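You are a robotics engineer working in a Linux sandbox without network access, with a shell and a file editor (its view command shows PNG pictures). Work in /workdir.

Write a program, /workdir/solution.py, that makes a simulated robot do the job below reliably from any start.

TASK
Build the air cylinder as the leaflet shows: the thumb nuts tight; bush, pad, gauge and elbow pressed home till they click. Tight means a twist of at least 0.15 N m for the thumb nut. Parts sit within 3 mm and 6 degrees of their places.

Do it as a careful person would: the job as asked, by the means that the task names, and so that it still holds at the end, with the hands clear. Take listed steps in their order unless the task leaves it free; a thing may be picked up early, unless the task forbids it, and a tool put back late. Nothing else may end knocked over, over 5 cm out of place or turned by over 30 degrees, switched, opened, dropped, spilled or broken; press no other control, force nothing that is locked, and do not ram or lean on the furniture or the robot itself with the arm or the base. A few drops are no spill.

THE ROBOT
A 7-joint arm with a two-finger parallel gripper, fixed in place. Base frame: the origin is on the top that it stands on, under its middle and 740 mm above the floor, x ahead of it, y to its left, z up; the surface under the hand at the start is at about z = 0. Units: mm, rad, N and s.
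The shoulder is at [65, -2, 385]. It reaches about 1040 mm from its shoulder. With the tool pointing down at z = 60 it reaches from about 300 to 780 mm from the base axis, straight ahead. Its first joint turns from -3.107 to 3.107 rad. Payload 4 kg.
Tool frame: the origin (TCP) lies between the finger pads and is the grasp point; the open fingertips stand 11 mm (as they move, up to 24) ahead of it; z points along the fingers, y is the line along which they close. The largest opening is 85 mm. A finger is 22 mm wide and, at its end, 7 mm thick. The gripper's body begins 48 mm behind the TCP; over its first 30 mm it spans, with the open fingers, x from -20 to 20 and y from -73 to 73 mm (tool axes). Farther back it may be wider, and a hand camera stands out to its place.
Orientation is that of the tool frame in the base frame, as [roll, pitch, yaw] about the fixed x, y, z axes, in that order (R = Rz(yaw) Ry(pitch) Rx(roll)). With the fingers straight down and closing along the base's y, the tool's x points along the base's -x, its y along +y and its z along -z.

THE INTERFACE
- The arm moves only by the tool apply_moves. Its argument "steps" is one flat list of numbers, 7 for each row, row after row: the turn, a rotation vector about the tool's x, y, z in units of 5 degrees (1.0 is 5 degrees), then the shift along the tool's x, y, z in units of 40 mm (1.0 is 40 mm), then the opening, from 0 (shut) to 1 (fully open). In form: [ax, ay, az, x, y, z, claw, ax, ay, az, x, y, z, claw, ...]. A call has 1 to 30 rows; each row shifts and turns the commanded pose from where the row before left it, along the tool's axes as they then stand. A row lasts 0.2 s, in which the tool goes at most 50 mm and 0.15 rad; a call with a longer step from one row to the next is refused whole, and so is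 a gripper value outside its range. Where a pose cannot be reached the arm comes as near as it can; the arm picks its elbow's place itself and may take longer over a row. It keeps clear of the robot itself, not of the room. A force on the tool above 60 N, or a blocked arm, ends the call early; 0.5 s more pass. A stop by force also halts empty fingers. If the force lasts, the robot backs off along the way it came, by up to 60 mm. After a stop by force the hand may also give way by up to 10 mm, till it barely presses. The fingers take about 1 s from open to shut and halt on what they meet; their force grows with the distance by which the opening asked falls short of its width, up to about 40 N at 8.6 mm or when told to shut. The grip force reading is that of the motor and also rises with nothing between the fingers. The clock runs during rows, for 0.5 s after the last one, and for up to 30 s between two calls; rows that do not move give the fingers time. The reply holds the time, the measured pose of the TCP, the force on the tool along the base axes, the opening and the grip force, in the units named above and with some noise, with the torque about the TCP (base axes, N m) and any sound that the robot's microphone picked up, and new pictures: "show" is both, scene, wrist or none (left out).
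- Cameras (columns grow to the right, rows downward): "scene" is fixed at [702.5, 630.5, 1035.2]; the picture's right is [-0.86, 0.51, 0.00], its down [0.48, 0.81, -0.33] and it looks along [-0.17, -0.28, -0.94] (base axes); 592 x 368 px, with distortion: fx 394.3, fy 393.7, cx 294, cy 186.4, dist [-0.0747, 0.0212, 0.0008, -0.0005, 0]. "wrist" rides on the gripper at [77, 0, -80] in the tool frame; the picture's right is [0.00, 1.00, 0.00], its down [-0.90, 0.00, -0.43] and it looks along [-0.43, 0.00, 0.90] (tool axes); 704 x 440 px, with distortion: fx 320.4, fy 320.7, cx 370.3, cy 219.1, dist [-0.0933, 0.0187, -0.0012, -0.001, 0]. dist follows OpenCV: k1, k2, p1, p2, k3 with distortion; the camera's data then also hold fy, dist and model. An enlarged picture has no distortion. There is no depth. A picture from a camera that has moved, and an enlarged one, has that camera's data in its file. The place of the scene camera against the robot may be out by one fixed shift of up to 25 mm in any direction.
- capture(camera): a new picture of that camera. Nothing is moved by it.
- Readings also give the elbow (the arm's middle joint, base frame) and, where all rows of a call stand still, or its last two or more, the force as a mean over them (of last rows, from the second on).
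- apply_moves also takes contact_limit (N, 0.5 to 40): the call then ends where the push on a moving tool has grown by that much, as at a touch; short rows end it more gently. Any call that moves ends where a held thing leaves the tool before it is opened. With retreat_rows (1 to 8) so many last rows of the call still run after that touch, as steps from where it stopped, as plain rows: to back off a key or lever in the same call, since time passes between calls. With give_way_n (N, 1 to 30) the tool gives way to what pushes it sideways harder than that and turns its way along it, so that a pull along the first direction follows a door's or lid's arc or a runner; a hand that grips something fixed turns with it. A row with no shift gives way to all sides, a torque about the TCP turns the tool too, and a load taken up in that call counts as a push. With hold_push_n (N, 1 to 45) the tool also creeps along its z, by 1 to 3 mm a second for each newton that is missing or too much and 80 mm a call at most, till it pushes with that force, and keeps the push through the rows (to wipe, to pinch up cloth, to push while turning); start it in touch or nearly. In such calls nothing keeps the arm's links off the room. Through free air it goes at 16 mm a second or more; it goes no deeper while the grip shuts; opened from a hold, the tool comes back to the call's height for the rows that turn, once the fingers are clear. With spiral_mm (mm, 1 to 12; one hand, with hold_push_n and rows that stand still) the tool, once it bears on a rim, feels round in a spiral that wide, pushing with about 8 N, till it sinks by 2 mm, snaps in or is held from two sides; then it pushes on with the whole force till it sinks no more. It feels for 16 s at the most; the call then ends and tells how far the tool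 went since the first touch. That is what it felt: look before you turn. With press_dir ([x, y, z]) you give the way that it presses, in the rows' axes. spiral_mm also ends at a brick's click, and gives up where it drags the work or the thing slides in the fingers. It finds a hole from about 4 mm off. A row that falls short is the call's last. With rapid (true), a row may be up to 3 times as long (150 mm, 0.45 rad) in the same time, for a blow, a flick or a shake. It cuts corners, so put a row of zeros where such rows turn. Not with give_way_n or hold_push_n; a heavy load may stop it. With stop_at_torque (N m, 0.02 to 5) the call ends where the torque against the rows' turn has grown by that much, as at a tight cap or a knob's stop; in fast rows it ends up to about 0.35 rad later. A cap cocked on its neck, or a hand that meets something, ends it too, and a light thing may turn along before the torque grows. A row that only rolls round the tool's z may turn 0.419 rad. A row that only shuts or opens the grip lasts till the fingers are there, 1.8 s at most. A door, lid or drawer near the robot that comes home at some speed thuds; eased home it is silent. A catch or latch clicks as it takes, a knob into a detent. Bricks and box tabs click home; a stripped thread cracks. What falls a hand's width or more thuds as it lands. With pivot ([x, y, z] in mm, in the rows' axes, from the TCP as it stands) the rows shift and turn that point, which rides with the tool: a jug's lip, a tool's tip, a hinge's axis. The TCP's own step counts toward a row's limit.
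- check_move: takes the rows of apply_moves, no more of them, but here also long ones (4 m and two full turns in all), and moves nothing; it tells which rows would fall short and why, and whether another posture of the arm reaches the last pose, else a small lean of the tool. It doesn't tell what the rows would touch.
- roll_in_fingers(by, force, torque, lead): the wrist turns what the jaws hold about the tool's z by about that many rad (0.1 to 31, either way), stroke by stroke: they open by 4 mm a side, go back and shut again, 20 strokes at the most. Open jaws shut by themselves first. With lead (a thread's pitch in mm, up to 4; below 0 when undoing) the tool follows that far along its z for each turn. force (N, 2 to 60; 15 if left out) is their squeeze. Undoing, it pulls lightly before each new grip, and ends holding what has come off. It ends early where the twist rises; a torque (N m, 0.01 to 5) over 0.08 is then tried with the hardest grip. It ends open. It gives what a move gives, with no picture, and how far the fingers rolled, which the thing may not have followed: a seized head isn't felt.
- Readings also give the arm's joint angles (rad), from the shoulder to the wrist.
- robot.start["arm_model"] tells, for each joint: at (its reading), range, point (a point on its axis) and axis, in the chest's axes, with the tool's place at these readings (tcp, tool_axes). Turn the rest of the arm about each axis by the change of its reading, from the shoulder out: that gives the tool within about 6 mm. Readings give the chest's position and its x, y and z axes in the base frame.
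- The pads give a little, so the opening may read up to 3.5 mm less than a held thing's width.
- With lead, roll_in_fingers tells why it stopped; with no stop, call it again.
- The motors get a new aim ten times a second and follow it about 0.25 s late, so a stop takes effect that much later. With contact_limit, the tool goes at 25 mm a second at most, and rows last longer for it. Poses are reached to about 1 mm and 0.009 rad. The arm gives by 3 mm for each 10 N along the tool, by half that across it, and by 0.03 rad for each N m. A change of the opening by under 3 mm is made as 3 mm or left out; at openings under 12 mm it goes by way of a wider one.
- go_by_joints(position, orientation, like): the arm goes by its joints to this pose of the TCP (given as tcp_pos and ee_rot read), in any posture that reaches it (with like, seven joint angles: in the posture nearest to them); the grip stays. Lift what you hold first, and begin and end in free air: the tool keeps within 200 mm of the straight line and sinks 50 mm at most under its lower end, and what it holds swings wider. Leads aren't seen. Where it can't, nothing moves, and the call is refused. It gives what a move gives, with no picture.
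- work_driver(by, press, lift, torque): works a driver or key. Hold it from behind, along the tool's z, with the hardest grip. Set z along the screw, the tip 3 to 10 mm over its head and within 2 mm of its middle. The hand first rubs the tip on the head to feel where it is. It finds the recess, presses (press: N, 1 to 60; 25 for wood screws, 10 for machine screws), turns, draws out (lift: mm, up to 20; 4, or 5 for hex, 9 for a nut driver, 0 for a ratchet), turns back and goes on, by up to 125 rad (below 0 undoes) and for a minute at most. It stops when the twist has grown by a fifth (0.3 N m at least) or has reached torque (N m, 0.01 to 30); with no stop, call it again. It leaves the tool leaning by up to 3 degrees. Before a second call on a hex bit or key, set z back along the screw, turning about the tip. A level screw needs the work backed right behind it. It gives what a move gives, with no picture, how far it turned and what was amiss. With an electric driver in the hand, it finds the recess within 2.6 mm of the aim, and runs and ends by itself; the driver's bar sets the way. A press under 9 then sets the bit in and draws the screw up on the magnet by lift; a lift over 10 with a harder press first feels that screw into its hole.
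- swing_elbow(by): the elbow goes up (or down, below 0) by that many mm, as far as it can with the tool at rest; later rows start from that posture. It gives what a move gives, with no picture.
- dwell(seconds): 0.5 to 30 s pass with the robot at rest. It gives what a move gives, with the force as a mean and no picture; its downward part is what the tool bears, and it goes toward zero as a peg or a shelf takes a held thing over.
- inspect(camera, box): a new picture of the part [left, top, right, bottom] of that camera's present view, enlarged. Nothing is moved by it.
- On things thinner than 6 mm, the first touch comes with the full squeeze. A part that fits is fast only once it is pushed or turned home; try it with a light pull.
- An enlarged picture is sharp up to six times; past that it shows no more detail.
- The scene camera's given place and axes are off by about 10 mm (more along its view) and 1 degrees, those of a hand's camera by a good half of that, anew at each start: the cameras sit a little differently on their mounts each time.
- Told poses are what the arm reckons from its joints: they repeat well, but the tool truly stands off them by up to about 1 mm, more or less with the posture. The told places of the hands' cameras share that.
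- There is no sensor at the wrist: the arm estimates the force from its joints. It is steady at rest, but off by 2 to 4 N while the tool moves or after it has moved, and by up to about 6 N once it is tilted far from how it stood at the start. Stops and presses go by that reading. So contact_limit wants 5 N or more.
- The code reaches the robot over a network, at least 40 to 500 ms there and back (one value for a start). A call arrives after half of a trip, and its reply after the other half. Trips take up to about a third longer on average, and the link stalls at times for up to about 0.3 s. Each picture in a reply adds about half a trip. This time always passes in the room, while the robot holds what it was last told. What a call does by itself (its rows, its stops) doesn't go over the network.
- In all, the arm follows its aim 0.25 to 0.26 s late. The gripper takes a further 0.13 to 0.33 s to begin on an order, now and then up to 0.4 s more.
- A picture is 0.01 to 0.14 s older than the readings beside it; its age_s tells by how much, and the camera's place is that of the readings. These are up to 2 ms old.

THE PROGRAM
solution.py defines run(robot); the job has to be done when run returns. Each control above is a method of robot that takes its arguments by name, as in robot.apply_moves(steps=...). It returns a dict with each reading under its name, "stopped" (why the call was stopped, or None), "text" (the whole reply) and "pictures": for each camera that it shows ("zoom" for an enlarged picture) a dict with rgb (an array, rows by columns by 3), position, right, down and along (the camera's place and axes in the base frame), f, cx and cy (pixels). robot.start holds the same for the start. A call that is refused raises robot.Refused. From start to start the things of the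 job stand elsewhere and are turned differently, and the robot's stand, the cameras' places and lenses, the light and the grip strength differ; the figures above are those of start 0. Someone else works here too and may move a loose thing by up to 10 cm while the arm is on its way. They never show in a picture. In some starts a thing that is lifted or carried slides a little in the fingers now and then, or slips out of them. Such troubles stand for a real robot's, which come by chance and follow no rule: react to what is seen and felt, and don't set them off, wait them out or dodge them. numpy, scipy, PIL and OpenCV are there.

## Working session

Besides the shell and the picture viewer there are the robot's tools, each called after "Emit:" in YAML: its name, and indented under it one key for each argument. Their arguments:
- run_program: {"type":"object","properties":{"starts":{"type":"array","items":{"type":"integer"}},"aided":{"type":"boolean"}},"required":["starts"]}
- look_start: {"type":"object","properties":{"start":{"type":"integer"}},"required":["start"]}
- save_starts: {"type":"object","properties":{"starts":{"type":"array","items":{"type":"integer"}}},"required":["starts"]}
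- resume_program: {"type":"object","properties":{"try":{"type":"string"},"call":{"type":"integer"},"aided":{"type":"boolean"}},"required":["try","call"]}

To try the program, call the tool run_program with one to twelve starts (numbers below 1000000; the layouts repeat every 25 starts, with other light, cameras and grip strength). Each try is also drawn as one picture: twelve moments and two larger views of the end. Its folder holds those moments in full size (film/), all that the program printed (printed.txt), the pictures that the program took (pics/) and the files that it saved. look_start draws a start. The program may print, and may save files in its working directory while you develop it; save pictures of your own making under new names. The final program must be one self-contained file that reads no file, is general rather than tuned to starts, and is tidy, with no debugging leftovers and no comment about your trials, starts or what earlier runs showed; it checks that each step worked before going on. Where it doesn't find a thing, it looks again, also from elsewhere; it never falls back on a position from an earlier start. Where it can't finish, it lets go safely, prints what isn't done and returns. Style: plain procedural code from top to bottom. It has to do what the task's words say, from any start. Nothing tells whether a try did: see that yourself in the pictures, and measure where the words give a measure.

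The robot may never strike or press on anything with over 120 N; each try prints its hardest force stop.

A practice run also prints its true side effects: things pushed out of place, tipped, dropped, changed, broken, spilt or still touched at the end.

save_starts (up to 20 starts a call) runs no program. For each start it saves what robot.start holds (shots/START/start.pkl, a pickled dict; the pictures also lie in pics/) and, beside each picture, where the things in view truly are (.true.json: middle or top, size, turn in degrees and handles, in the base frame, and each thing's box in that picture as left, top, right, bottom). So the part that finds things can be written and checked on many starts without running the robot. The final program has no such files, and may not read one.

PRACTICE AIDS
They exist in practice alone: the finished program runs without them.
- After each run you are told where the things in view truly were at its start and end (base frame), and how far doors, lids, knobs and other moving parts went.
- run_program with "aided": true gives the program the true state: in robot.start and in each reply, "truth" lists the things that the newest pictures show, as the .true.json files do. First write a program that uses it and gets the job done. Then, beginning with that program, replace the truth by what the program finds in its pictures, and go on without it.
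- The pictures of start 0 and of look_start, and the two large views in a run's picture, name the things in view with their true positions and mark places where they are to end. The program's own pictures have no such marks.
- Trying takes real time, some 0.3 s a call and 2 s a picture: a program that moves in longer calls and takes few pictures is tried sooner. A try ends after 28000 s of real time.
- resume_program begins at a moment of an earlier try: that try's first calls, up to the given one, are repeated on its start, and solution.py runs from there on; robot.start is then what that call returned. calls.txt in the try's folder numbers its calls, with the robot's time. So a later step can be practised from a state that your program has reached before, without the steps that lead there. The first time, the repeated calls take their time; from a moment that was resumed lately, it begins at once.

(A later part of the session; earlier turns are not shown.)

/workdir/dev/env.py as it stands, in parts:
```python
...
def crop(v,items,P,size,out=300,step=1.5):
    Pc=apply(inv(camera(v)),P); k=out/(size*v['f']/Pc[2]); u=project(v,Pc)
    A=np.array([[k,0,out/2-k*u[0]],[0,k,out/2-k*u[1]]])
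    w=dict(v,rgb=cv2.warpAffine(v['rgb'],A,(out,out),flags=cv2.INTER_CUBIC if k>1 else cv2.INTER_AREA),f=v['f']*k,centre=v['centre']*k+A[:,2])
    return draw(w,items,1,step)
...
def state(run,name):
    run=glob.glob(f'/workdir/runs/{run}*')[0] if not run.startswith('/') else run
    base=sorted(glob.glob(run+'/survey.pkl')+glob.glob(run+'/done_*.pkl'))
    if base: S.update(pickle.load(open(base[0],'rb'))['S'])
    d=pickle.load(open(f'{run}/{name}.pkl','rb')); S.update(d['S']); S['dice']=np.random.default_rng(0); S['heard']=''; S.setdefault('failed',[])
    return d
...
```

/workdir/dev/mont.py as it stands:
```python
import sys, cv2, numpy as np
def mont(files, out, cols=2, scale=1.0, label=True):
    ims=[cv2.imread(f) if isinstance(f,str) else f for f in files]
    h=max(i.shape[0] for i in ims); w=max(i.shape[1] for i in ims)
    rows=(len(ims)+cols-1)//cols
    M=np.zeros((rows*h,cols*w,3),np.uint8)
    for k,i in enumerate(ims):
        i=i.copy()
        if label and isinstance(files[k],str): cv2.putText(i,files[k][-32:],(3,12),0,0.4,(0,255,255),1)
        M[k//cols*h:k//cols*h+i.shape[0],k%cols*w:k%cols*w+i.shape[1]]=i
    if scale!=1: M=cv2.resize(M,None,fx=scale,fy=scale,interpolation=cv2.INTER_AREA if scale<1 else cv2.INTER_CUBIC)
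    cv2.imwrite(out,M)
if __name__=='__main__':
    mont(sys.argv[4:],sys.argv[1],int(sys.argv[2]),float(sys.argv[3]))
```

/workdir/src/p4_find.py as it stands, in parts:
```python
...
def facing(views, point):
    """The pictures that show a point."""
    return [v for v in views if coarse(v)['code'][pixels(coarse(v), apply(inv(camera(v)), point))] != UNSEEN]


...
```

```bash
cd /workdir; cat src/p6_hand.py
```

```text
# ---------------------------------------------------------------- looking closely

def two_views(point, size, skew=0.0):
    """Pictures of a point from two sides."""
    views, outward = [], heading(point - SHOULDER)
    side = 1 if S['joints'][6] > 0 else -1
    bearing = outward + side * (skew + (0.8 if np.linalg.norm(point[:2]) < 700 else 1.5))
    for slope in (0.8, 0.45):
        if look_from(point, Z + slope * spin(Z, bearing)[:3, 0], 170 + 0.6 * size):
            views.append(picture(point, size))
            bearing = heading(camera(views[-1])[:3, 3] - point)
        bearing -= np.sign(wrap(bearing - outward) + 1e-9) * (1.7 if np.linalg.norm(point[:2]) < 700 else -1.7)
    return views


def settled(kind, T, views):
    """The pose with its better end up, and set exactly on end, on the table or a board, if it nearly is."""
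    if kind in EITHER_END_UP and T[2, 2] < 0:
        T = T @ frame(height(kind) * Z, PI * X)
    if abs(T[2, 2]) > np.cos(0.03 + 1.2 / np.ptp(cloud(kind), axis=0).max()):
        centre = apply(T, middle(kind))
        T = frame(centre) @ swing(T[:3, 2], Z * np.sign(T[2, 2])) @ frame(-centre) @ T
        T = fit(views, SHAPES[kind], T, (2, 2, 2, 1e-4, 1e-4, 0.1), middle(kind), (0.8, 0.5))[0]
        foot = T[2, 3] + min(0, T[2, 2]) * height(kind)
        for floor in (0, BOARD):
            if abs(floor - foot) < 3.5:
                T = raised(T, floor - foot)
    return T


def best_pose(thing, views, point, radius, floors):
    """The score and pose that suit a part best within a radius of a point, on any of the floors."""
    kind, others = thing['kind'], [t for t in S['things'] if t is not thing]
    sure = SCORES[kind][1]
    found = [rate(kind, thing['pose'], views)]
    for floor in floors:
        found += search(kind, views, spots(views, point, radius, floor), 3, floor)
    found = [f for f in found if not any(overlap(kind, f[1], t['kind'], t['pose']) for t in others)]
    found.sort(key=lambda f: -f[0])
    keep(f"locate{_D['calls']}", views=views, kind=kind, found=found)
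    note('locate', kind, radius, [round(float(f[0]), 2) for f in sorted(found, key=lambda f: -f[0])[:4]])
    for score, T in found[:4]:
        if score > 0.6 and (T is found[0][1] or max(f[0] for f in found) < sure):
            found += other_ways(kind, T, views)
    return max(found, key=lambda f: f[0], default=(0, None))


def locate(thing):
    """Measures a loose part where it was last seen, or finds it near there or on the fixture; else strikes it off."""
    kind, last = thing['kind'], apply(thing['pose'], Z * height(thing['kind']) / 2)
    least, sure = SCORES[kind]
    away = np.linalg.norm((last - S['fixture'][:3, 3])[:2])
    looks = [(last, 70 + height(kind), 30 + height(kind) / 2, [0, 30] if away < 100 else [0]),
             (last * (1, 1, 0), 340, 170, [0])]
    if away < 250:
        looks.append((apply(S['fixture'], 70 * Z), 240, 100, [30, 116]))
    for point, size, radius, floors in looks:
        views = two_views(point, size)
        score, T = best_pose(thing, views, point, radius, floors) if views else (0, None)
        if point is last and 0.8 * least < score < sure:
            views += two_views(point, size, 0.9)
            score, T = best_pose(thing, views, point, radius, floors)
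        if score > least:
            thing['pose'] = settled(kind, T, views)
            note('  at', score, thing['pose'][:3, 3], 'tilt', np.degrees(angle_between(T[:3, 2], Z)), 'low', lowest(kind, thing['pose']), 'moved', apply(T, Z * height(kind) / 2) - point)
            return point is last and np.linalg.norm(apply(T, Z * height(kind) / 2) - last) < 25 or locate(thing)
    S['mistaken'].append((kind, thing['pose']))
    S['things'] = [t for t in S['things'] if t is not thing]
    return False


def closest_fit(view, kind, grip, poses, slack, pivot):
    """Tells apart rims that lie close together in a picture of the held part: fits poses round the given ones narrowly."""
    centre = apply(grip, pivot)
    ray = unit(centre - S['mount'][:3, 3])
    seeds = [frame(centre - nearer * ray, tilt * Y) @ frame(-centre) @ T
             for T, nearer, tilt in itertools.product(poses, (0, 5), (0, -0.1, 0.1))]
    fits = [fit([view], SHAPES[kind], T, slack, pivot, (0.7, 0.45, 0.3), within=0.2) for T in [grip] + seeds]
    return max(fits, key=lambda f: f[1] - 0.015 * np.linalg.norm(apply(f[0], pivot) - centre))[0]


def measure_load():
    """Measures how the held part sits in the fingers; returns the picture."""
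    thing = S['held']
    kind, grip = thing['kind'], thing['grip']
    view = picture(apply(S['tool'] @ grip, Z * height(kind) / 2), 75 + 0.8 * np.ptp(cloud(kind), axis=0).max())
    own = dict(view, tool=np.eye(4), width=max(0, S['width'] - 3 * (kind == 'elbow')))
    slack = (0.1 if kind == 'spring' else 1, 0.2, 2, 0.004, 0.05, 0.1 if kind == 'cap' else 0.004)
    pivot = apply(inv(grip), Z * (fingertip(S['width']) - 6))
    first = fit([own], SHAPES[kind], grip, slack, pivot)
    guess = climb(kind, np.array([grip] * 8), [own], (3, 0.3, 4), (0.01, 0.15, 0.1 if kind == 'cap' else 0.01), 12)[0][0]
    second = fit([own], SHAPES[kind], guess, slack, pivot)
    T, agreement = second if second[1] > first[1] + 0.04 + 0.015 * np.linalg.norm((second[0] - grip)[:3, 3]) else first
    if kind == 'nut' or kind in PRESSED:
        T = closest_fit(own, kind, grip, (first[0], second[0]), slack, pivot)
    keep(f"load{_D['calls']}", views=[view], kind=kind, grip=grip, found=T)
    note('load', kind, first[1], second[1], 'shift', apply(T, pivot) - apply(grip, pivot), 'turn', np.degrees(turn_of(T @ inv(grip))), 'w', S['width'])
    if agreement > 0.35:
        thing['grip'] = T
    return view


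def built():
    """The fixture with the parts that are fitted."""
    return [s for t in S['things'] if t['fitted'] for s in moved(SHAPES[t['kind']], t['pose'])]


def drift(views, screens=()):
    """The small shift that puts the fixture and what is fitted to it where these pictures show them."""
    slack = (1, 1, 0.3, 1e-4, 1e-4, 1e-4)
    return fit(views, built(), np.eye(4), slack, S['fixture'][:3, 3], (1.5, 0.8, 0.5), screens)[0]


# ---------------------------------------------------------------- taking and leaving

def raised(T, by):
    return frame(by * Z) @ T


def set_opening(opening):
    follow([], opening, rest=1)


def pick(thing, move):
    """Grips the part and lifts it; returns whether it is in the hand."""
    kind, take = thing['kind'], move['take']
    before = min((take['tool'] @ frame(-back * Z) for back in (60, 35)), key=lambda T: np.isinf(postures(T)[0][0]))
    if not reach(before, take['opening'], 2, take['tool']):
        note('no way to', before[:3, 3])
        S['failed'].append(take['tool'])
        return False
    view = picture(apply(take['pose'], Z * height(kind) / 2), 60 + np.ptp(cloud(kind), axis=0).max())
    T, agreement = fit([view], SHAPES[kind], thing['pose'], (2, 2, 0.2, 1e-3, 1e-3, 1e-3), middle(kind))
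    shift = (T - thing['pose'])[:3, 3]
    note('pick', kind, 'agree', agreement, 'merit', merit(kind, T[None], [view])[0], 'shift', shift, 'open', take['opening'])
    if agreement < 0.3 or np.linalg.norm(shift) > 3:
        return False
    goal = frame(shift) @ take['tool']
    follow([goal @ frame(-25 * Z)], rest=1)
    follow([goal], rest=1, contact_limit=8)
    short = (inv(S['tool']) @ goal)[2, 3]
    if short > 2.2:
        tips = [(x, y, fingertip(S['width'])) for x in (-8, 0, 8) for y in (-S['width'] / 2 - 4, S['width'] / 2 + 4)]
        S['clutter'] = np.vstack([S['clutter'], apply(S['tool'], tips)])
        follow([before])
        return False
    grip = inv(take['tool']) @ take['pose']
    grip[[0, 2], 3] = (inv(S['tool']) @ frame(shift) @ take['pose'])[[0, 2], 3]
    set_opening(0)
    note('gripped', S['width'], 'of', move['width'], 'off', (inv(goal) @ S['tool'])[:3, 3], _D['reply']['finger_force'])
    if not -2.9 < S['width'] - move['width'] < 2.5 or (inv(S['tool']) @ goal)[2, 3] > 2.2:
        S['failed'].append(take['tool'])
        set_opening(take['opening'])
        follow([before])
        return False
    S['held'] = thing
    thing.update(grip=grip, width=S['width'], source=take)
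    if follow([raised(S['tool'], 12)], stride=5, contact_limit=20):
        let_go(take['opening'], 40)
        return False
    follow([raised(S['tool'], 14), raised(S['tool'], 14) @ frame(-30 * Z)], stride=15)
    return True


def unload():
    """Notes that the held part stays where it now is."""
    thing, S['held'] = S['held'], None
    if thing:
        thing['pose'] = S['tool'] @ thing['grip']


def let_go(opening, by):
    """Opens the fingers and raises the hand."""
    unload()
    set_opening(opening)
    follow([raised(S['tool'], 12)], stride=6)
    follow([raised(S['tool'], by)])


def steer(goal):
    """Brings the tool to a pose close by as exactly as the arm allows."""
    for _ in range(3):
        follow([goal], stride=15, rest=1)
        if np.linalg.norm((S['tool'] - goal)[:3, 3]) < 0.45:
            break


def put_down(thing, leave):
    """Sets the held part on the table."""
    above = raised(leave['tool'], 25)
    if not reach(above, None, 2, leave['tool']):
        S['failed'].append(leave['tool'])
        raise RuntimeError('there is no way to put the part down')
    measure_load()
    goal = leave['pose'] @ inv(thing['grip'])
    steer(raised(goal, 10))
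    follow([raised(goal, -0.5)], rest=1, contact_limit=6)
    let_go(leave['opening'], 50)


def downward():
    """Straight down, in the tool's axes."""
    return (-S['tool'][2, :3]).tolist()


def drag(thing, tool, shift):
    """Draws a part over the table under the shut fingertips."""
    S['failed'].append(tool)
    thing.setdefault('drawn', []).append(shift)
    if reach(raised(tool, 25), 0, 1, tool):
        steer(raised(tool, 8))
        follow([raised(tool, -5)], stride=3, rest=1, contact_limit=6)
        follow([], rest=4, hold_push_n=7, press_dir=downward())
        note('drag from', (S['tool'] - tool)[:3, 3], S['force'], shift)
        follow([frame(shift) @ S['tool']], stride=3, contact_limit=18)
        note('dragged', (S['tool'] - tool)[:3, 3], S['force'])
        thing['pose'] = frame((S['tool'] - tool)[:3, 3] * (0.8, 0.8, 0)) @ thing['pose']
        follow([raised(S['tool'], 30)], stride=8)


# ---------------------------------------------------------------- fitting and fastening

def insert(thing, leave, push):
    """Lines the held part up over its seat and lowers it till it meets something; returns the seat as it then sees it."""
    kind = thing['kind']
    arrives, enters, planned, ends = HEIGHTS[kind]
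    pose, hand = raised(leave['pose'], -planned), hand_boxes(S['width'])
    if reach(raised(pose, arrives) @ inv(thing['grip']), None, 1, leave['tool']):
        if arrives > enters + 20:
            measure_load()
        for attempt in range(5):
            steer(raised(pose, enters + 7) @ inv(thing['grip']))
            view = measure_load()
            here = drift([view], moved(SHAPES[kind], S['tool'] @ thing['grip'])) @ pose
            here = frame(0.4 * attempt * spin(Z, 2.4 * attempt)[:3, 0]) @ here
            lower = underside(leave['tool'], hand) - underside(leave['pose'] @ inv(thing['grip']), hand)
            stops = planned + (max(0, lower) if planned > ends else 0)
            engaged = ENGAGED.get(kind, stops + 1.7)
            steer(raised(here, enters + 4) @ inv(thing['grip']))
            note('lined', (S['tool'] @ thing['grip'] - raised(here, enters + 4))[:3, 3], 'F', S['force'])
            follow([raised(here, stops - 1) @ inv(thing['grip'])], stride=4, rest=1, contact_limit=8)
            note('lowered to', level(here), 'of', stops, 'off', (S['tool'] @ thing['grip'] - here)[:2, 3], 'F', S['force'])
            if level(here) > engaged and kind in ENGAGED and (attempt or kind in ('nut', 'gauge', 'elbow')):
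                follow([], rest=3, hold_push_n=push, spiral_mm=2.5 if kind == 'nut' else 4, press_dir=downward())
                note('spiral to', level(here), 'off', (S['tool'] @ thing['grip'] - here)[:2, 3], _brief(_D['reply']))
            if level(here) < engaged:
                return here
            follow([raised(S['tool'], max(0, enters + 3 - level(here)))], stride=8)
    S['failed'].append(leave['tool'])
    raise RuntimeError(f'the {kind} was not brought into its seat')


def level(base):
    """How high the held part's foot is over a pose."""
    return (inv(base) @ S['tool'] @ S['held']['grip'])[2, 3]


def roll_rows(by, pace, opening):
    count = int(abs(by) / pace) + 1
    return [0, 0, float(np.degrees(by / count)) / 5, 0, 0, 0, opening / WIDEST] * count


def free_roll(most):
    """How far, up to a limit, the arm can roll the tool from where it stands."""
    for by in np.linspace(most, 0, 7):
        if arm_follows([S['tool'] @ spin(Z, a) for a in np.linspace(0, by, 12)]):
            return by
    return 0.0


def on_nut(place, yaw):
    """The tool's pose for holding a nut whose foot is at that place, with the knuckles over the piston rod."""
    tips = max(place[2] + 10.5, S['fixture'][2, 3] + 127.5)
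    return frame((*place[:2], tips + fingertip(22)), Z * yaw) @ DOWN


def take_hold(nut):
    """Sets the open fingers round a nut on its rod and rolls them back; returns how far they can roll from there."""
    place, points = nut['pose'][:3, 3], obstacles(nut['pose'][:3, 3], nut)
    tools = [on_nut(place, yaw) for yaw in np.arange(12) * PI / 6]
    strains, rolls = postures(tools)
    for k in np.argsort(strains + abs(rolls))[:5]:
        if gap(tools[k], hand_boxes(31), points) > 1 and reach(raised(tools[k], 45), 31, 1, tools[k]):
            steer(raised(tools[k], 16))
            if follow([tools[k]], stride=5, contact_limit=10):
                continue
            ahead = free_roll(1.8)
            back = free_roll(ahead - 3.6)
            call('apply_moves', steps=roll_rows(back, 0.4, 31))
            if ahead - back > 1.2:
                return ahead - back
    raise RuntimeError('a nut cannot be reached')


def run_down(nut):
    """Spins a nut down its rod by the turns that it has left to go, stroke by stroke, in a light grip."""
    count = int(2 * PI * nut['turns'] / take_hold(nut)) + 1
    by = 2 * PI * nut['turns'] / count
    for stroke in range(count):
        lead = PITCH * by / (2 * PI)
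        sink = S['tool'][2, 3] - on_nut(nut['pose'][:3, 3] - lead * Z, 0)[2, 3]
        rows = roll_rows(0, 1, 31) + roll_rows(-by * (stroke > 0), 0.4, 31) + [0, 0, 0, 0, 0, float(sink) / 80, 31 / WIDEST]
        stopped = call('apply_moves', steps=rows + roll_rows(0, 1, 19) + roll_rows(by, 0.4, 19))['stopped']
        note('stroke', by, S['tool'][:3, 3], S['width'], S['force'], S['joints'])
        if stopped or S['width'] < 20.3:
            break
        nut.update(pose=raised(nut['pose'], -lead), turns=nut['turns'] - by / (2 * PI))
    let_go(31, 35)
    if nut['turns'] > 0.01:
        raise RuntimeError('the nut did not run down')


def tighten(nut):
    """Turns a nut in the hardest grip till it resists time after time with the twist wanted; returns the strokes taken."""
    stroke = min(take_hold(nut), 2.8)
    start = on_nut(nut['pose'][:3, 3], heading(S['tool'][:3, 0]))
    for strokes in range(1, 8):
        steer(start)
        set_opening(0)
        follow([S['tool'] @ spin(Z, stroke - 1)], stop_at_torque=2.5 * TIGHT)
        note('  turned', stroke, bool(_D['reply']['stopped']), _D['reply']['torque'][2], S['width'], _D['reply']['finger_force'])
        resisted = 0
        for _ in range(4):
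            call('dwell', seconds=1.5)
            resisted += bool(call('apply_moves', steps=roll_rows(0.25, 0.06, 0), stop_at_torque=TIGHT)['stopped'])
        note('  resisted', resisted)
        set_opening(31)
        if resisted >= 3:
            break
    let_go(31, 35)
    return strokes


def swivel(elbow, way, side):
    """Pushes the outlet of the elbow, which stands loose in its port, round with the shut fingertips."""
    if not reach(raised(way[0], 40), 0, 1, way[0]):
        S['failed'].append(way[0])
        return
    steer(raised(way[0], 16))
    if follow(way[:1], stride=4, rest=1, contact_limit=8):
        S['failed'].append(way[0])
    else:
        follow(way[1:], stride=3, rest=2, contact_limit=12)
        note('swivelled', len(way), (S['tool'] - way[-1])[:3, 3], S['force'])
        nearest = np.argmin([np.linalg.norm(T - S['tool']) for T in way])
        follow([way[max(0, nearest - 1)]], stride=3)
        elbow['pose'] = elbow['pose'] @ spin(Z, -side * max(0, nearest - 1) * PI / 12)
    follow([raised(S['tool'], 40)], stride=10)


def snapped():
    return 'snap' in S['heard'] or 'click' in S['heard']


def press_home(thing):
    """Presses a part that sits in its seat straight down with the fingertips, till it snaps in."""
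    opening = 15 if thing['kind'] == 'bush' else 0
    top = apply(thing['pose'], Z * height(thing['kind']))
    points, boxes = obstacles(top, thing), hand_boxes(opening)
    yaws, slants = np.array(list(itertools.product(np.arange(24) * PI / 12, (0, -0.15, 0.15, -0.35, 0.35)))).T
    tools = [frame(top, Z * yaw) @ DOWN @ spin(Y, slant) @ frame((9 * np.sign(slant), 0, -fingertip(opening)))
             for yaw, slant in zip(yaws, slants)]
    room = np.array([min(gap(raised(T, rise), boxes[2:], points) for rise in (-5, 10, 30)) for T in tools])
    strains, rolls = postures(tools)
    for k in np.argsort(strains + roll_cost(rolls) + 4 / room.clip(0.1, 12) + 8 * abs(slants))[:4]:
        if room[k] > 1.5 and reach(raised(tools[k], 45), opening, 1, tools[k]):
            steer(raised(tools[k], 6))
            follow([raised(tools[k], -9)], stride=3, contact_limit=8)
            note('touch', (S['tool'] - tools[k])[:3, 3], S['force'], 'room', room[k], 'slant', slants[k])
            follow([], rest=15, hold_push_n=42, press_dir=downward())
            note('pressed', (S['tool'] - tools[k])[:3, 3], _brief(_D['reply']))
            follow([raised(S['tool'], 8)], stride=4)
            follow([raised(tools[k], 45)], stride=15)
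            if snapped():
                return True
    return False


def seen_off(kind, seat):
    """The part's pose against its seat, as pictures show it; None if they do not show it there."""
    for size in (110 + height(kind) / 2, 190):
        views = two_views(apply(seat, Z * height(kind) / 2), size)
        T, agreement = fit(views, SHAPES[kind], seat, (1, 1, 2, 0.02, 0.02, 0.08), middle(kind), screens=built())
        score = agreement + merit(kind, T[None], views)[0]
        keep(f"check_{kind}{_D['calls']}", views=views, kind=kind, seat=seat)
        note('check', kind, len(views), score, (inv(seat) @ T)[:3, 3], np.degrees(turn_of(inv(seat) @ T)))
        if score > 0.6:
            return inv(seat) @ T
    return None
```

```bash
cd /workdir; cat src/p9_run.py; cat dev/env.py; ls runs/043_start324 runs/043_start334; grep -n "spring" runs/043_start324/log.txt | head -40; grep -n "spring" runs/043_start334/log.txt | head -60
```

```text
# ---------------------------------------------------------------- the job

def prepare(robot):
    """Finds the fixture and measures the camera's place on the hand."""
    S.clear()
    lens = robot.start['pictures']['wrist']
    take_readings(robot.start)
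    mount = inv(S['tool']) @ camera_pose(lens)
    S.update({'told mount': mount}, robot=robot, arm=robot.start['arm_model'], lens=lens, mount=mount, opening=WIDEST,
             held=None, swung=False, things=[], mistaken=[], failed=[], heard='', room=skin(STAND, 12)[0],
             clutter=np.zeros((0, 3)), table=280, dice=np.random.default_rng(0))
    unfold_arm()
    scene = robot.start['pictures']['scene']
    furnish(facing_leaflet(upright(find_fixture(scene)), scene))
    straighten_arm()
    S['table'] = 150
    furnish(facing_ports(*calibrate(S['fixture'])))
    S['things'] = [dict(kind='fixture', pose=S['fixture'], fitted=True)]


def seat_of(kind, number=0):
    x, y = RODS[number] if kind == 'nut' else dict(gauge=(-76, 0), elbow=(76, 0)).get(kind, (0, 0))
    return S['fixture'] @ frame((x, y, HEIGHTS[kind][3]))


def loose(kinds):
    """The loose parts of these kinds, the nearest to the fixture first."""
    return sorted((t for t in S['things'] if t['kind'] in kinds and not t['fitted']),
                  key=lambda t: np.linalg.norm((t['pose'] - S['fixture'])[:2, 3]))


def apart(a, b):
    return cKDTree(apply(a['pose'], cloud(a['kind']))).query(apply(b['pose'], cloud(b['kind'])))[0].min()


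def free_hand():
    """Puts down a part that is still held: where it was taken, or else on a bare place."""
    thing = S['held']
    if thing is None:
        return
    leave = thing['source']
    if any(T is leave['tool'] for T in S['failed']):
        spot, R = bench(thing)[0], placed(leave['pose'], (0, 0, 0))
        pose = placed(spin(Z, heading(spot - SHOULDER) - heading(leave['pose'][:3, 3] - SHOULDER)) @ R,
                      spot - lowest(thing['kind'], R) * Z)
        leave = dict(leave, pose=pose, tool=pose @ inv(thing['grip']))
    put_down(thing, leave)


def move_aside(thing):
    """Puts a loose part on a bare place."""
    for _ in range(7):
        try:
            free_hand()
            move = locate(thing) and (plan_move(thing, None) or plan_drag(thing))
            if not move:
                return
            if move['to'] == 'open':
                drag(thing, move['tool'], move['shift'])
            elif pick(thing, move):
                return put_down(thing, move['leave'])
        except RuntimeError as trouble:
            print(f'Trying again: {trouble}.')
            note('TROUBLE', trouble)


def make_room():
    """Moves parts that lean on an earlier one, or that the growing cylinder would put out of reach."""
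    for thing in loose(ORDER[1:]):
        kind, known = thing['kind'], S['things']
        earlier = ORDER[:ORDER.index(kind) + 4 * (kind == 'nut')]
        in_the_way = any(apart(thing, t) < 4 and abs(thing['pose'][2, 2]) < 0.99 and kind == 'piston' for t in loose(earlier))
        if not in_the_way and np.linalg.norm((thing['pose'] - S['fixture'])[:2, 3]) < 140:
            S['things'] = [t for t in known if t is thing or t['kind'] not in earlier]
            S['things'] += [dict(kind=k, pose=seat_of(k, earlier[:i].count(k)), fitted=True) for i, k in enumerate(earlier)]
            move = plan_move(thing, None)
            S['things'], in_the_way = known, not move or move['cost'] > 5
        note('room', kind, in_the_way)
        if in_the_way:
            move_aside(thing)


def next_move(kind, seat):
    """Finds a loose part of this kind, if need be by looking round afresh, and plans its next move (None if in its seat)."""
    for skew in (None, 0.9, -0.9):
        if skew is not None:
            take_stock(survey(skew), 640)
            S['mistaken'] = []
        for thing in loose([kind]):
            if not locate(thing):
                continue
            if stands_in(thing, seat) and (kind != 'elbow' or snapped() or abs(askew(thing['pose'], seat)) < 0.8 * ASKEW):
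                return thing, None
            move = plan_move(thing, seat)
            for other in [t for t in loose(ORDER) if not move and t is not thing and apart(thing, t) < 45]:
                move_aside(other)
                move = plan_move(thing, seat)
                if move:
                    break
            move = move or plan_drag(thing)
            if move:
                note('plan', move['to'], move.get('cost'), move.get('width'), [round(np.degrees(angle_between(move[k]['tool'][:3, 2], -Z))) for k in ('take', 'leave') if k in move], np.degrees(askew(thing['pose'], seat)))
                return thing, move
    raise LookupError(f'no {kind} was found within reach')


def fasten(thing, seat):
    """Spins or presses a part that stands in its seat; returns whether it is then seen to sit right."""
    kind = thing['kind']
    if kind == 'nut':
        thing['pose'] = placed(seat, [*thing['pose'][:2, 3], seat[2, 3] + 0.1 + PITCH * thing.setdefault('turns', 0)])
        if thing['turns'] > 0.1:
            run_down(thing)
    if kind == 'elbow' and not snapped():
        off = seen_off(kind, raised(seat, 3))
        if off is None or abs(turn_of(off)[2]) > ASKEW:
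            return False
    if kind in PRESSED and not press_home(thing):
        return False
    off = seen_off(kind, seat)
    if kind == 'nut' and off is not None and off[2, 3] > 1.5:
        thing['turns'] = (off[2, 3] - 0.7) / PITCH
        return False
    return off is not None and (abs(off[2, 3]) < 3 or kind in PRESSED)


def fit_part(kind, seat):
    """Brings one part into its seat, by way of the table if it has to be turned over or taken anew."""
    S['heard'], S['failed'] = '', []
    for _ in range(25):
        try:
            free_hand()
            thing, move = next_move(kind, seat)
            if move and move['to'] == 'front':
                swivel(thing, move['way'], move['side'])
            elif move and move['to'] == 'open':
                drag(thing, move['tool'], move['shift'])
            elif move:
                if not pick(thing, move):
                    continue
                if move['to'] == 'bench':
                    put_down(thing, move['leave'])
                    continue
                S['heard'], thing['turns'] = '', FREE_TURNS
                base = insert(thing, move['leave'], 12 if move['to'] == 'seat' and kind != 'nut' else 5)
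                let_go(move['leave']['opening'], HEIGHTS[kind][0] - level(base) + 20)
                keep(f"in_{kind}{_D['calls']}", move=move)
            if (move is None or move['to'] == 'seat') and fasten(thing, seat):
                thing.update(pose=placed(seat, [*thing['pose'][:2, 3], seat[2, 3]]) if kind == 'nut' else seat, fitted=True)
                return
        except RuntimeError as trouble:
            print(f'Trying again: {trouble}.')
            note('TROUBLE', trouble)
    raise LookupError(f'the {kind} would not go into its place')


def tighten_nuts():
    """Tightens the nuts crosswise, for three rounds and then till each resists at its first or second stroke."""
    nuts = [t for t in S['things'] if t['kind'] == 'nut' and t['fitted']]
    for rounds in range(1, 7):
        if max([tighten(nut) for nut in nuts]) <= min(2, rounds - 2):
            return True
    return False


def give_up():
    """Sets down whatever is held and draws the hand clear."""
    for _ in range(2):
        try:
            free_hand()
        except RuntimeError as trouble:
            print(f'Trying again: {trouble}.')
    if S['held']:
        follow([raised(S['tool'], -S['tool'][2, 3])], stride=5, contact_limit=6)
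        let_go(S['width'] + 12, 40)


def run(robot):
    left, tight = list(ORDER), False
    try:
        prepare(robot)
        views = survey()
        learn_colours(views)
        take_stock(views)
        S['table'] = 0
        keep('survey', views=views)
        make_room()
        while left:
            kind = left[0]
            fit_part(kind, seat_of(kind, ORDER.count(kind) - left.count(kind)))
            keep(f"done_{kind}{_D['calls']}")
            left.pop(0)
            if kind == 'nut' and 'nut' not in left:
                tight = tighten_nuts()
    except (LookupError, RuntimeError, robot.Refused) as trouble:
        note(_tb.format_exc())
        print(f'Stopped: {trouble}.')
        give_up()
    left += [] if tight else ['tightening the thumb nuts']
    print(f"Not done: {', '.join(left)}." if left else 'The air cylinder is built.')
import sys,pickle,glob,json,time,os
sys.path.insert(0,'/workdir/dev')
for _f in sorted(glob.glob('/workdir/src/p*.py')): exec(compile(open(_f).read(),_f,'exec'))
from mont import mont
np.set_printoptions(suppress=True,precision=2,linewidth=170)
def note(*a): pass
S['dice']=np.random.default_rng(0); S['failed']=[]
def draw(v,items,k=1,step=1.5,img=None):
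    im=cv2.resize(v['rgb'][...,::-1].copy(),None,fx=k,fy=k,interpolation=cv2.INTER_CUBIC) if img is None else img
    for shape,T,*col in items:
        C=inv(camera(v))@T
        P,_=outline(shape,inv(C)[:3,3],step)
        for u in (project(v,apply(C,P))+.5)*k-.5:
            if abs(u).max()<4000: cv2.circle(im,(int(u[0]*16),int(u[1]*16)),9,col[0] if col else (255,0,255),-1,cv2.LINE_AA,4)
    return im
def crop(v,items,P,size,out=300,step=1.5):
    Pc=apply(inv(camera(v)),P); k=out/(size*v['f']/Pc[2]); u=project(v,Pc)
    A=np.array([[k,0,out/2-k*u[0]],[0,k,out/2-k*u[1]]])
    w=dict(v,rgb=cv2.warpAffine(v['rgb'],A,(out,out),flags=cv2.INTER_CUBIC if k>1 else cv2.INTER_AREA),f=v['f']*k,centre=v['centre']*k+A[:,2])
    return draw(w,items,1,step)
KIND={'clear barrel':'barrel','piston':'piston','stop tube':'tube','bumper ring':'ring','return spring':'spring','front cap':'cap','thumb nut':'nut','guide bush':'bush','rod pad':'pad','small gauge':'gauge','port elbow':'elbow'}
def load(k):
    d=pickle.load(open(f'/workdir/data/{k}.pkl' if isinstance(k,int) else k,'rb')); S.update(d['S']); S['dice']=np.random.default_rng(0)
    d['true']=[(KIND[t['name']],np.array(t['centre']),t['tilt'],t['yaw'],t['foot_top_z']) for t in d['truth'].values() if t['name'] in KIND]
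    if 'views' in d: learn_colours(d['views'])
    return d
def state(run,name):
    run=glob.glob(f'/workdir/runs/{run}*')[0] if not run.startswith('/') else run
    base=sorted(glob.glob(run+'/survey.pkl')+glob.glob(run+'/done_*.pkl'))
    if base: S.update(pickle.load(open(base[0],'rb'))['S'])
    d=pickle.load(open(f'{run}/{name}.pkl','rb')); S.update(d['S']); S['dice']=np.random.default_rng(0); S['heard']=''; S.setdefault('failed',[])
    return d
def ik_to(goal):
    j=S['joints'].copy()
    for g in between(S['tool'],goal,60):
        for _ in range(3):
            T,points,axes=links(j); J=np.c_[np.cross(axes,T[:3,3]-points),axes].T
            j=j+J.T@np.linalg.solve(J@J.T+1e-6*np.eye(6),np.r_[(g-T)[:3,3],turn_of(g@inv(T))])
    S['joints'],S['tool']=j,goal
runs/043_start324:
calls.txt
check_barrel83.pkl
check_piston111.pkl
check_ring161.pkl
check_tube137.pkl
done_barrel83.pkl
done_piston111.pkl
done_ring161.pkl
done_tube137.pkl
film
film.png
in_barrel79.pkl
in_piston107.pkl
in_ring157.pkl
in_tube133.pkl
load100.pkl
load126.pkl
load152.pkl
load70.pkl
load73.pkl
load96.pkl
locate115.pkl
locate141.pkl
locate165.pkl
locate210.pkl
locate214.pkl
locate218.pkl
locate271.pkl
locate275.pkl
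locate61.pkl
locate87.pkl
log.txt
pics
printed.txt
solution.py
survey.pkl

runs/043_start334:
calls.txt
check_barrel81.pkl
check_piston108.pkl
check_ring158.pkl
check_tube133.pkl
done_barrel81.pkl
done_piston108.pkl
done_ring158.pkl
done_tube133.pkl
film
film.png
in_barrel77.pkl
in_piston104.pkl
in_ring154.pkl
in_tube129.pkl
load124.pkl
load149.pkl
load68.pkl
load72.pkl
load94.pkl
load97.pkl
locate112.pkl
locate137.pkl
locate162.pkl
locate175.pkl
locate179.pkl
locate183.pkl
locate187.pkl
locate191.pkl
locate196.pkl
locate243.pkl
locate247.pkl
locate251.pkl
locate306.pkl
locate310.pkl
locate314.pkl
locate58.pkl
locate85.pkl
log.txt
pics
printed.txt
solution.py
survey.pkl
34:[56 146s] stock spring 1.15 [445.1 508.3  22.9] 114.10
42:[56 146s] room spring False
86:[165 379s] locate spring 50.80 [1.09, 1.05, 0.97, 0.91]
114:[206 480s] stock spring 1.24 [927.2 706.   22.5] 117.42
115:[210 501s] locate spring 50.80 [0.82, 0.79, 0.75, 0.73]
116:[214 510s] locate spring 50.80 [0.96, 0.85, 0.83, 0.78]
117:[218 521s] locate spring 170 [0.76, 0.72, 0.72, 0.69]
142:[267 644s] stock spring 1.08 [ 554.9 -111.3   33.8] 119.92
143:[271 664s] locate spring 50.80 [-0.13, -0.17]
144:[275 673s] locate spring 170 [0.58, 0.5, 0.43, 0.42]
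154:LookupError: no spring was found within reach
17:[52 98s] stock spring 1.61 [ 438.8 -194.5   22.4] 179.05
30:[52 98s] room spring False
76:[162 315s] locate spring 50.80 [1.6, 1.56, 1.52]
79:[164 318s] pick spring agree 0.76 merit 0.87 shift [-0.7  0.5 -0.5] open 46.60
82:[171 331s] TROUBLE the spring slipped out of the fingers
83:[175 339s] locate spring 50.80 [0.74, 0.7, 0.49, 0.46]
84:[179 350s] locate spring 170 [0.76, 0.74, 0.7, 0.56]
85:[183 359s] locate spring 100 [1.03, 0.94, 0.72, 0.72]
87:[187 365s] locate spring 50.80 [-0.05]
88:[191 372s] locate spring 170 [0.88, 0.73, 0.69, -0.03]
89:[196 383s] locate spring 100 [0.77, 0.68, 0.55, 0.52]
99:[237 460s] stock spring 1.11 [133.5 249.1  31.9] 130.55
100:[243 491s] locate spring 50.80 [0.83, 0.8, 0.78, 0.75]
101:[247 502s] locate spring 50.80 [0.76, 0.74, 0.69, 0.64]
102:[251 511s] locate spring 170 [0.8, 0.77, 0.74, 0.73]
120:[300 627s] stock spring 0.97 [350.7 331.9  16.1] 85.59
128:[306 656s] locate spring 50.80 [0.98, 0.89, 0.89, 0.86]
129:[310 664s] locate spring 50.80 [0.93, 0.88, 0.87, 0.84]
130:[314 675s] locate spring 170 [0.99, 0.94, 0.93, 0.9]
140:LookupError: no spring was found within reach
```

```bash
cd /workdir; cat > dev/s1.py <<'E'
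exec(open('/workdir/dev/env.py').read())
ims=[]
for run,name,P in (('043_start324','survey',(381,182,16)),('043_start334','locate179',(392,-185,16)),('043_start334','locate175',(392,-185,16)),('043_start334','locate191',(392,-185,16)),('043_start324','locate165',(445,508,22)),('043_start334','locate162',(438.8,-194.5,22))):
    d=state(run,name); P=np.array(P,float)
    for v in facing(d['views'],P)[:4]:
        ims.append(crop(v,[],P,110,300))
print(len(ims))
rows=[np.hstack(ims[i:i+5]+[np.zeros_like(ims[0])]*(5-len(ims[i:i+5]))) for i in range(0,len(ims),5)]
cv2.imwrite('/tmp/p.png',np.vstack(rows))
E
python3 dev/s1.py; sed -n 76,100p runs/043_start334/log.txt
```

```text
9
[162 315s] locate spring 50.80 [1.6, 1.56, 1.52]
[162 315s]   at 1.60 [ 438.7 -194.6    0. ] tilt 1.30 low 1.20 moved [-0.1 -0.2 -1.2]
[162 315s] plan seat 2.36 32.60 [0, 0] 57.39
[164 318s] pick spring agree 0.76 merit 0.87 shift [-0.7  0.5 -0.5] open 46.60
[167 322s] gripped 32.80 of 32.60 off [ 0.3 -0.5 -0. ] 44.50
[170 328s]   < apply_moves stopped in row 11: the held thing left the tool; the commanded pose is now the measured one q [-0.5  0.6 -0.1  1.6  0.1  0.9 -0.1] F [-3.1  2.9 -2.2] | joints allow a turn about the tool's z of: [4.014, -3.84] heard: thud, thud stopped in row 11: the held thing left the tool; the commanded pose is now the measured one
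[171 331s] TROUBLE the spring slipped out of the fingers
[175 339s] locate spring 50.80 [0.74, 0.7, 0.49, 0.46]
[179 350s] locate spring 170 [0.76, 0.74, 0.7, 0.56]
[183 359s] locate spring 100 [1.03, 0.94, 0.72, 0.72]
[183 359s]   at 1.03 [ 702.1 -158.9  123.3] tilt 132.10 low 113.12 moved [149.6  23.8  67.4]
[187 365s] locate spring 50.80 [-0.05]
[191 372s] locate spring 170 [0.88, 0.73, 0.69, -0.03]
[196 383s] locate spring 100 [0.77, 0.68, 0.55, 0.52]
[237 460s] stock cap 1.90 [ 911.5 -232.5   17.4] 2.52
[237 460s] stock gauge 1.74 [ 688.2 -171.2   17.2] 0.35
[237 460s] stock pad 1.71 [ 672.8 -287.7   18.6] 0.55
[237 460s] stock nut 1.58 [ 715.9 -511.1   10.6] 5.38
[237 460s] stock nut 1.58 [ 465.4 -244.3   11.4] 4.87
[237 460s] stock bush 1.51 [330.   65.4  21.1] 0.86
[237 460s] stock nut 1.46 [ 649.4 -219.7   18.6] 3.83
[237 460s] stock nut 1.46 [607.2 -92.3  11.2] 2.37
[237 460s] stock elbow 1.39 [ 570.3 -439.8   18.8] 179.44
[237 460s] stock spring 1.11 [133.5 249.1  31.9] 130.55
[243 491s] locate spring 50.80 [0.83, 0.8, 0.78, 0.75]
```

View /tmp/p.png

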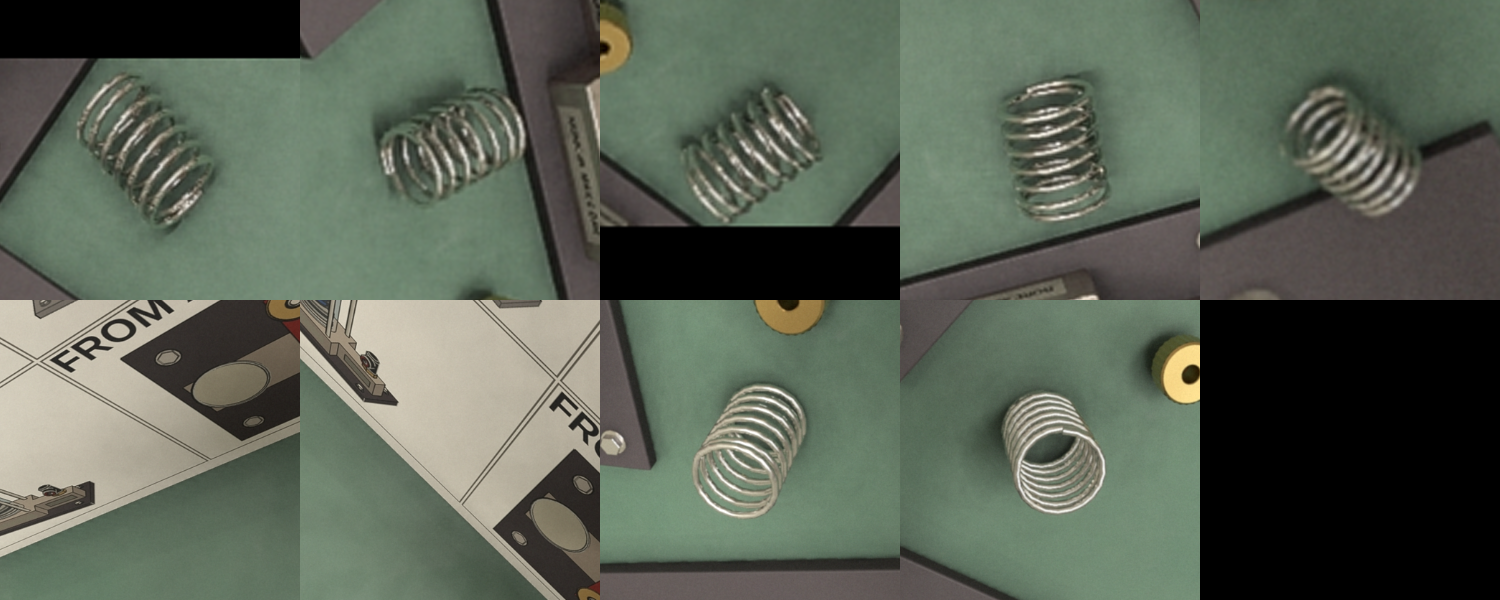

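```bash
cd /workdir; df -h . | tail -1; ls runs | wc -l; ls -d runs/*start24 runs/*start224 runs/*start249 runs/*start274 2>/dev/null; grep -l "spring slipped" runs/*/log.txt; for f in $(grep -l "spring slipped" runs/*/log.txt) runs/*start{24,224,249,274}/log.txt; do echo == $f; grep -A1 "locate spring" $f | grep -v "^--" | head -24 | cut -c1-130; done 2>/dev/null | head -150
```

```text
/dev/vda        252G   39G   44G  47% /
112
runs/035_start24
runs/036_start221/log.txt
runs/039_start250/log.txt
runs/042_start317/log.txt
runs/043_start332/log.txt
runs/043_start334/log.txt
== runs/036_start221/log.txt
[290 561s] locate spring 50.80 [1.72, 1.72, 1.56]
[290 561s]   at 1.72 [613.9 -16.    1.3] tilt 1.22 low 2.47 moved [-0.   0.1  1.6]
[304 596s] locate spring 50.80 [1.24, 1.22, 0.88, 0.75]
[304 596s]   at 1.24 [582.4   0.3  17. ] tilt 91.01 low 1.15 moved [-14.2   5.2  -3.4]
[323 635s] locate spring 50.80 [1.55, 1.52]
[323 635s]   at 1.58 [ 339.6 -421.3   -0.2] tilt 0.83 low 1.04 moved [-0.2  1.2  0.2]
== runs/039_start250/log.txt
[284 646s] locate spring 50.80 [1.8, 1.75, 1.72]
[284 646s]   at 1.80 [697.  104.6   9. ] tilt 0.48 low 10.20 moved [-0.4  0.3  0.7]
[298 678s] locate spring 50.80 [-0.27]
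[302 684s] locate spring 170 [1.04, 0.93, 0.8, 0.77]
[302 684s]   at 1.08 [578.   70.5  18. ] tilt 90.72 low 2.12 moved [ -54.1 -133.7   18.2]
[306 692s] locate spring 50.80 [1.51, 1.3, 1.08, 1.07]
[306 692s]   at 1.51 [595.6  55.7  13.9] tilt 101.00 low -1.10 moved [ 38.2 -37.8  -0.3]
[310 698s] locate spring 50.80 [1.13, 1.05, 1.04, 1.03]
[310 698s]   at 1.13 [645.9  40.7  31.1] tilt 91.25 low 15.37 moved [29.5  6.1 13.7]
[314 703s] locate spring 50.80 [0.89, 0.87, 0.84, 0.81]
[319 710s] locate spring 50.80 [1.22, 0.94, 0.94, 0.87]
[319 710s]   at 1.22 [683.2  55.4  31. ] tilt 103.91 low 16.32 moved [58.6 -6.3  4.4]
[323 715s] locate spring 50.80 [1.36, 1.26, 1.25, 0.96]
[323 715s]   at 1.37 [735.8  42.4  23.2] tilt 89.16 low 7.33 moved [ 31.3   7.9 -12.5]
[327 721s] locate spring 50.80 [1.21, 1.15, 0.88, 0.84]
[327 721s]   at 1.21 [716.6  57.7  14.5] tilt 78.78 low -0.49 moved [ 1.5 -5.8 -4.9]
[377 867s] locate spring 50.80 [1.17, 1.08, 0.94, 0.85]
[377 867s]   at 1.17 [536.6  73.3  13.9] tilt 94.33 low -1.77 moved [-0.3 -1.8 -1.7]
[388 906s] locate spring 50.80 [1.1, 1.09, 1.03, 1.02]
[388 906s]   at 1.10 [564.9  57.3  16.2] tilt 77.93 low 1.36 moved [  7.3 -69.    5.1]
[392 912s] locate spring 50.80 [1.36, 1.21, 1.14, 1.08]
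[392 912s]   at 1.36 [614.9  57.8  16. ] tilt 109.85 low 2.06 moved [50.   1.3  2.5]
[396 917s] locate spring 50.80 [1.37, 1.27, 1.18, 1.09]
[396 917s]   at 1.37 [661.   56.9  13.6] tilt 110.11 low -0.33 moved [46.  -0.9 -2.3]
== runs/042_start317/log.txt
[249 496s] locate spring 50.80 [1.75, 1.7, 1.69]
[249 496s]   at 1.75 [ 84.1 379.5   0. ] tilt 1.03 low 1.20 moved [0.2 0.3 0.2]
[261 517s] locate spring 50.80 [1.11, 0.98, 0.85, 0.81]
[261 517s]   at 1.11 [ 68.5 379.7  16.2] tilt 104.17 low 1.57 moved [-36.1   0.7   0.5]
[265 525s] locate spring 50.80 [1.19, 1.16, 1.15, 1.01]
[265 525s]   at 1.19 [ 68.5 378.9  14. ] tilt 105.63 low -0.46 moved [ 0.1 -0.2 -1.7]
[271 549s] locate spring 50.80 [1.18, 1.16, 1.13, 1.0]
[271 549s]   at 1.18 [ 69.2 379.4  15.1] tilt 73.93 low 0.72 moved [0.7 0.5 1.3]
== runs/043_start332/log.txt
[208 433s] locate spring 50.80 [1.64, 1.58, 1.55]
[208 433s]   at 1.64 [ 495.2 -229.4    0. ] tilt 1.38 low 1.20 moved [ 0.3  0.7 -0.9]
[220 452s] locate spring 50.80 [-0.31]
[224 459s] locate spring 170 [1.0, 1.0, -0.32]
[224 459s]   at 1.00 [ 460.9 -306.    15.9] tilt 90.20 low 0.09 moved [-41.5 -57.2  16. ]
[228 468s] locate spring 50.80 [0.94, 0.94, 0.86]
[228 468s]   at 1.07 [ 444.9 -268.1   14.6] tilt 87.30 low -1.09 moved [ 0.3 -0.3 -0.4]
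== runs/043_start334/log.txt
[162 315s] locate spring 50.80 [1.6, 1.56, 1.52]
[162 315s]   at 1.60 [ 438.7 -194.6    0. ] tilt 1.30 low 1.20 moved [-0.1 -0.2 -1.2]
[175 339s] locate spring 50.80 [0.74, 0.7, 0.49, 0.46]
[179 350s] locate spring 170 [0.76, 0.74, 0.7, 0.56]
[183 359s] locate spring 100 [1.03, 0.94, 0.72, 0.72]
[183 359s]   at 1.03 [ 702.1 -158.9  123.3] tilt 132.10 low 113.12 moved [149.6  23.8  67.4]
[187 365s] locate spring 50.80 [-0.05]
[191 372s] locate spring 170 [0.88, 0.73, 0.69, -0.03]
[196 383s] locate spring 100 [0.77, 0.68, 0.55, 0.52]
[237 460s] stock cap 1.90 [ 911.5 -232.5   17.4] 2.52
[243 491s] locate spring 50.80 [0.83, 0.8, 0.78, 0.75]
[247 502s] locate spring 50.80 [0.76, 0.74, 0.69, 0.64]
[251 511s] locate spring 170 [0.8, 0.77, 0.74, 0.73]
[255 524s]     no route
[306 656s] locate spring 50.80 [0.98, 0.89, 0.89, 0.86]
[310 664s] locate spring 50.80 [0.93, 0.88, 0.87, 0.84]
[314 675s] locate spring 170 [0.99, 0.94, 0.93, 0.9]
[314 675s] Traceback (most recent call last):
== runs/035_start24/log.txt
[166 370s] locate spring 111.60 [1.08, 1.04, 1.04]
[166 370s]   at [379.9 162.   14.8] tilt 92.57 low -0.87 moved [ 0.   0.2 -0.6]
[187 410s] locate spring 111.60 [1.16, 1.14, 1.08, 0.91]
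[187 410s]   at [550.6 -29.6  14.9] tilt 88.74 low -0.87 moved [ 2.1 -1.3 -0.2]
== runs/*start224/log.txt
== runs/*start249/log.txt
== runs/*start274/log.txt
```

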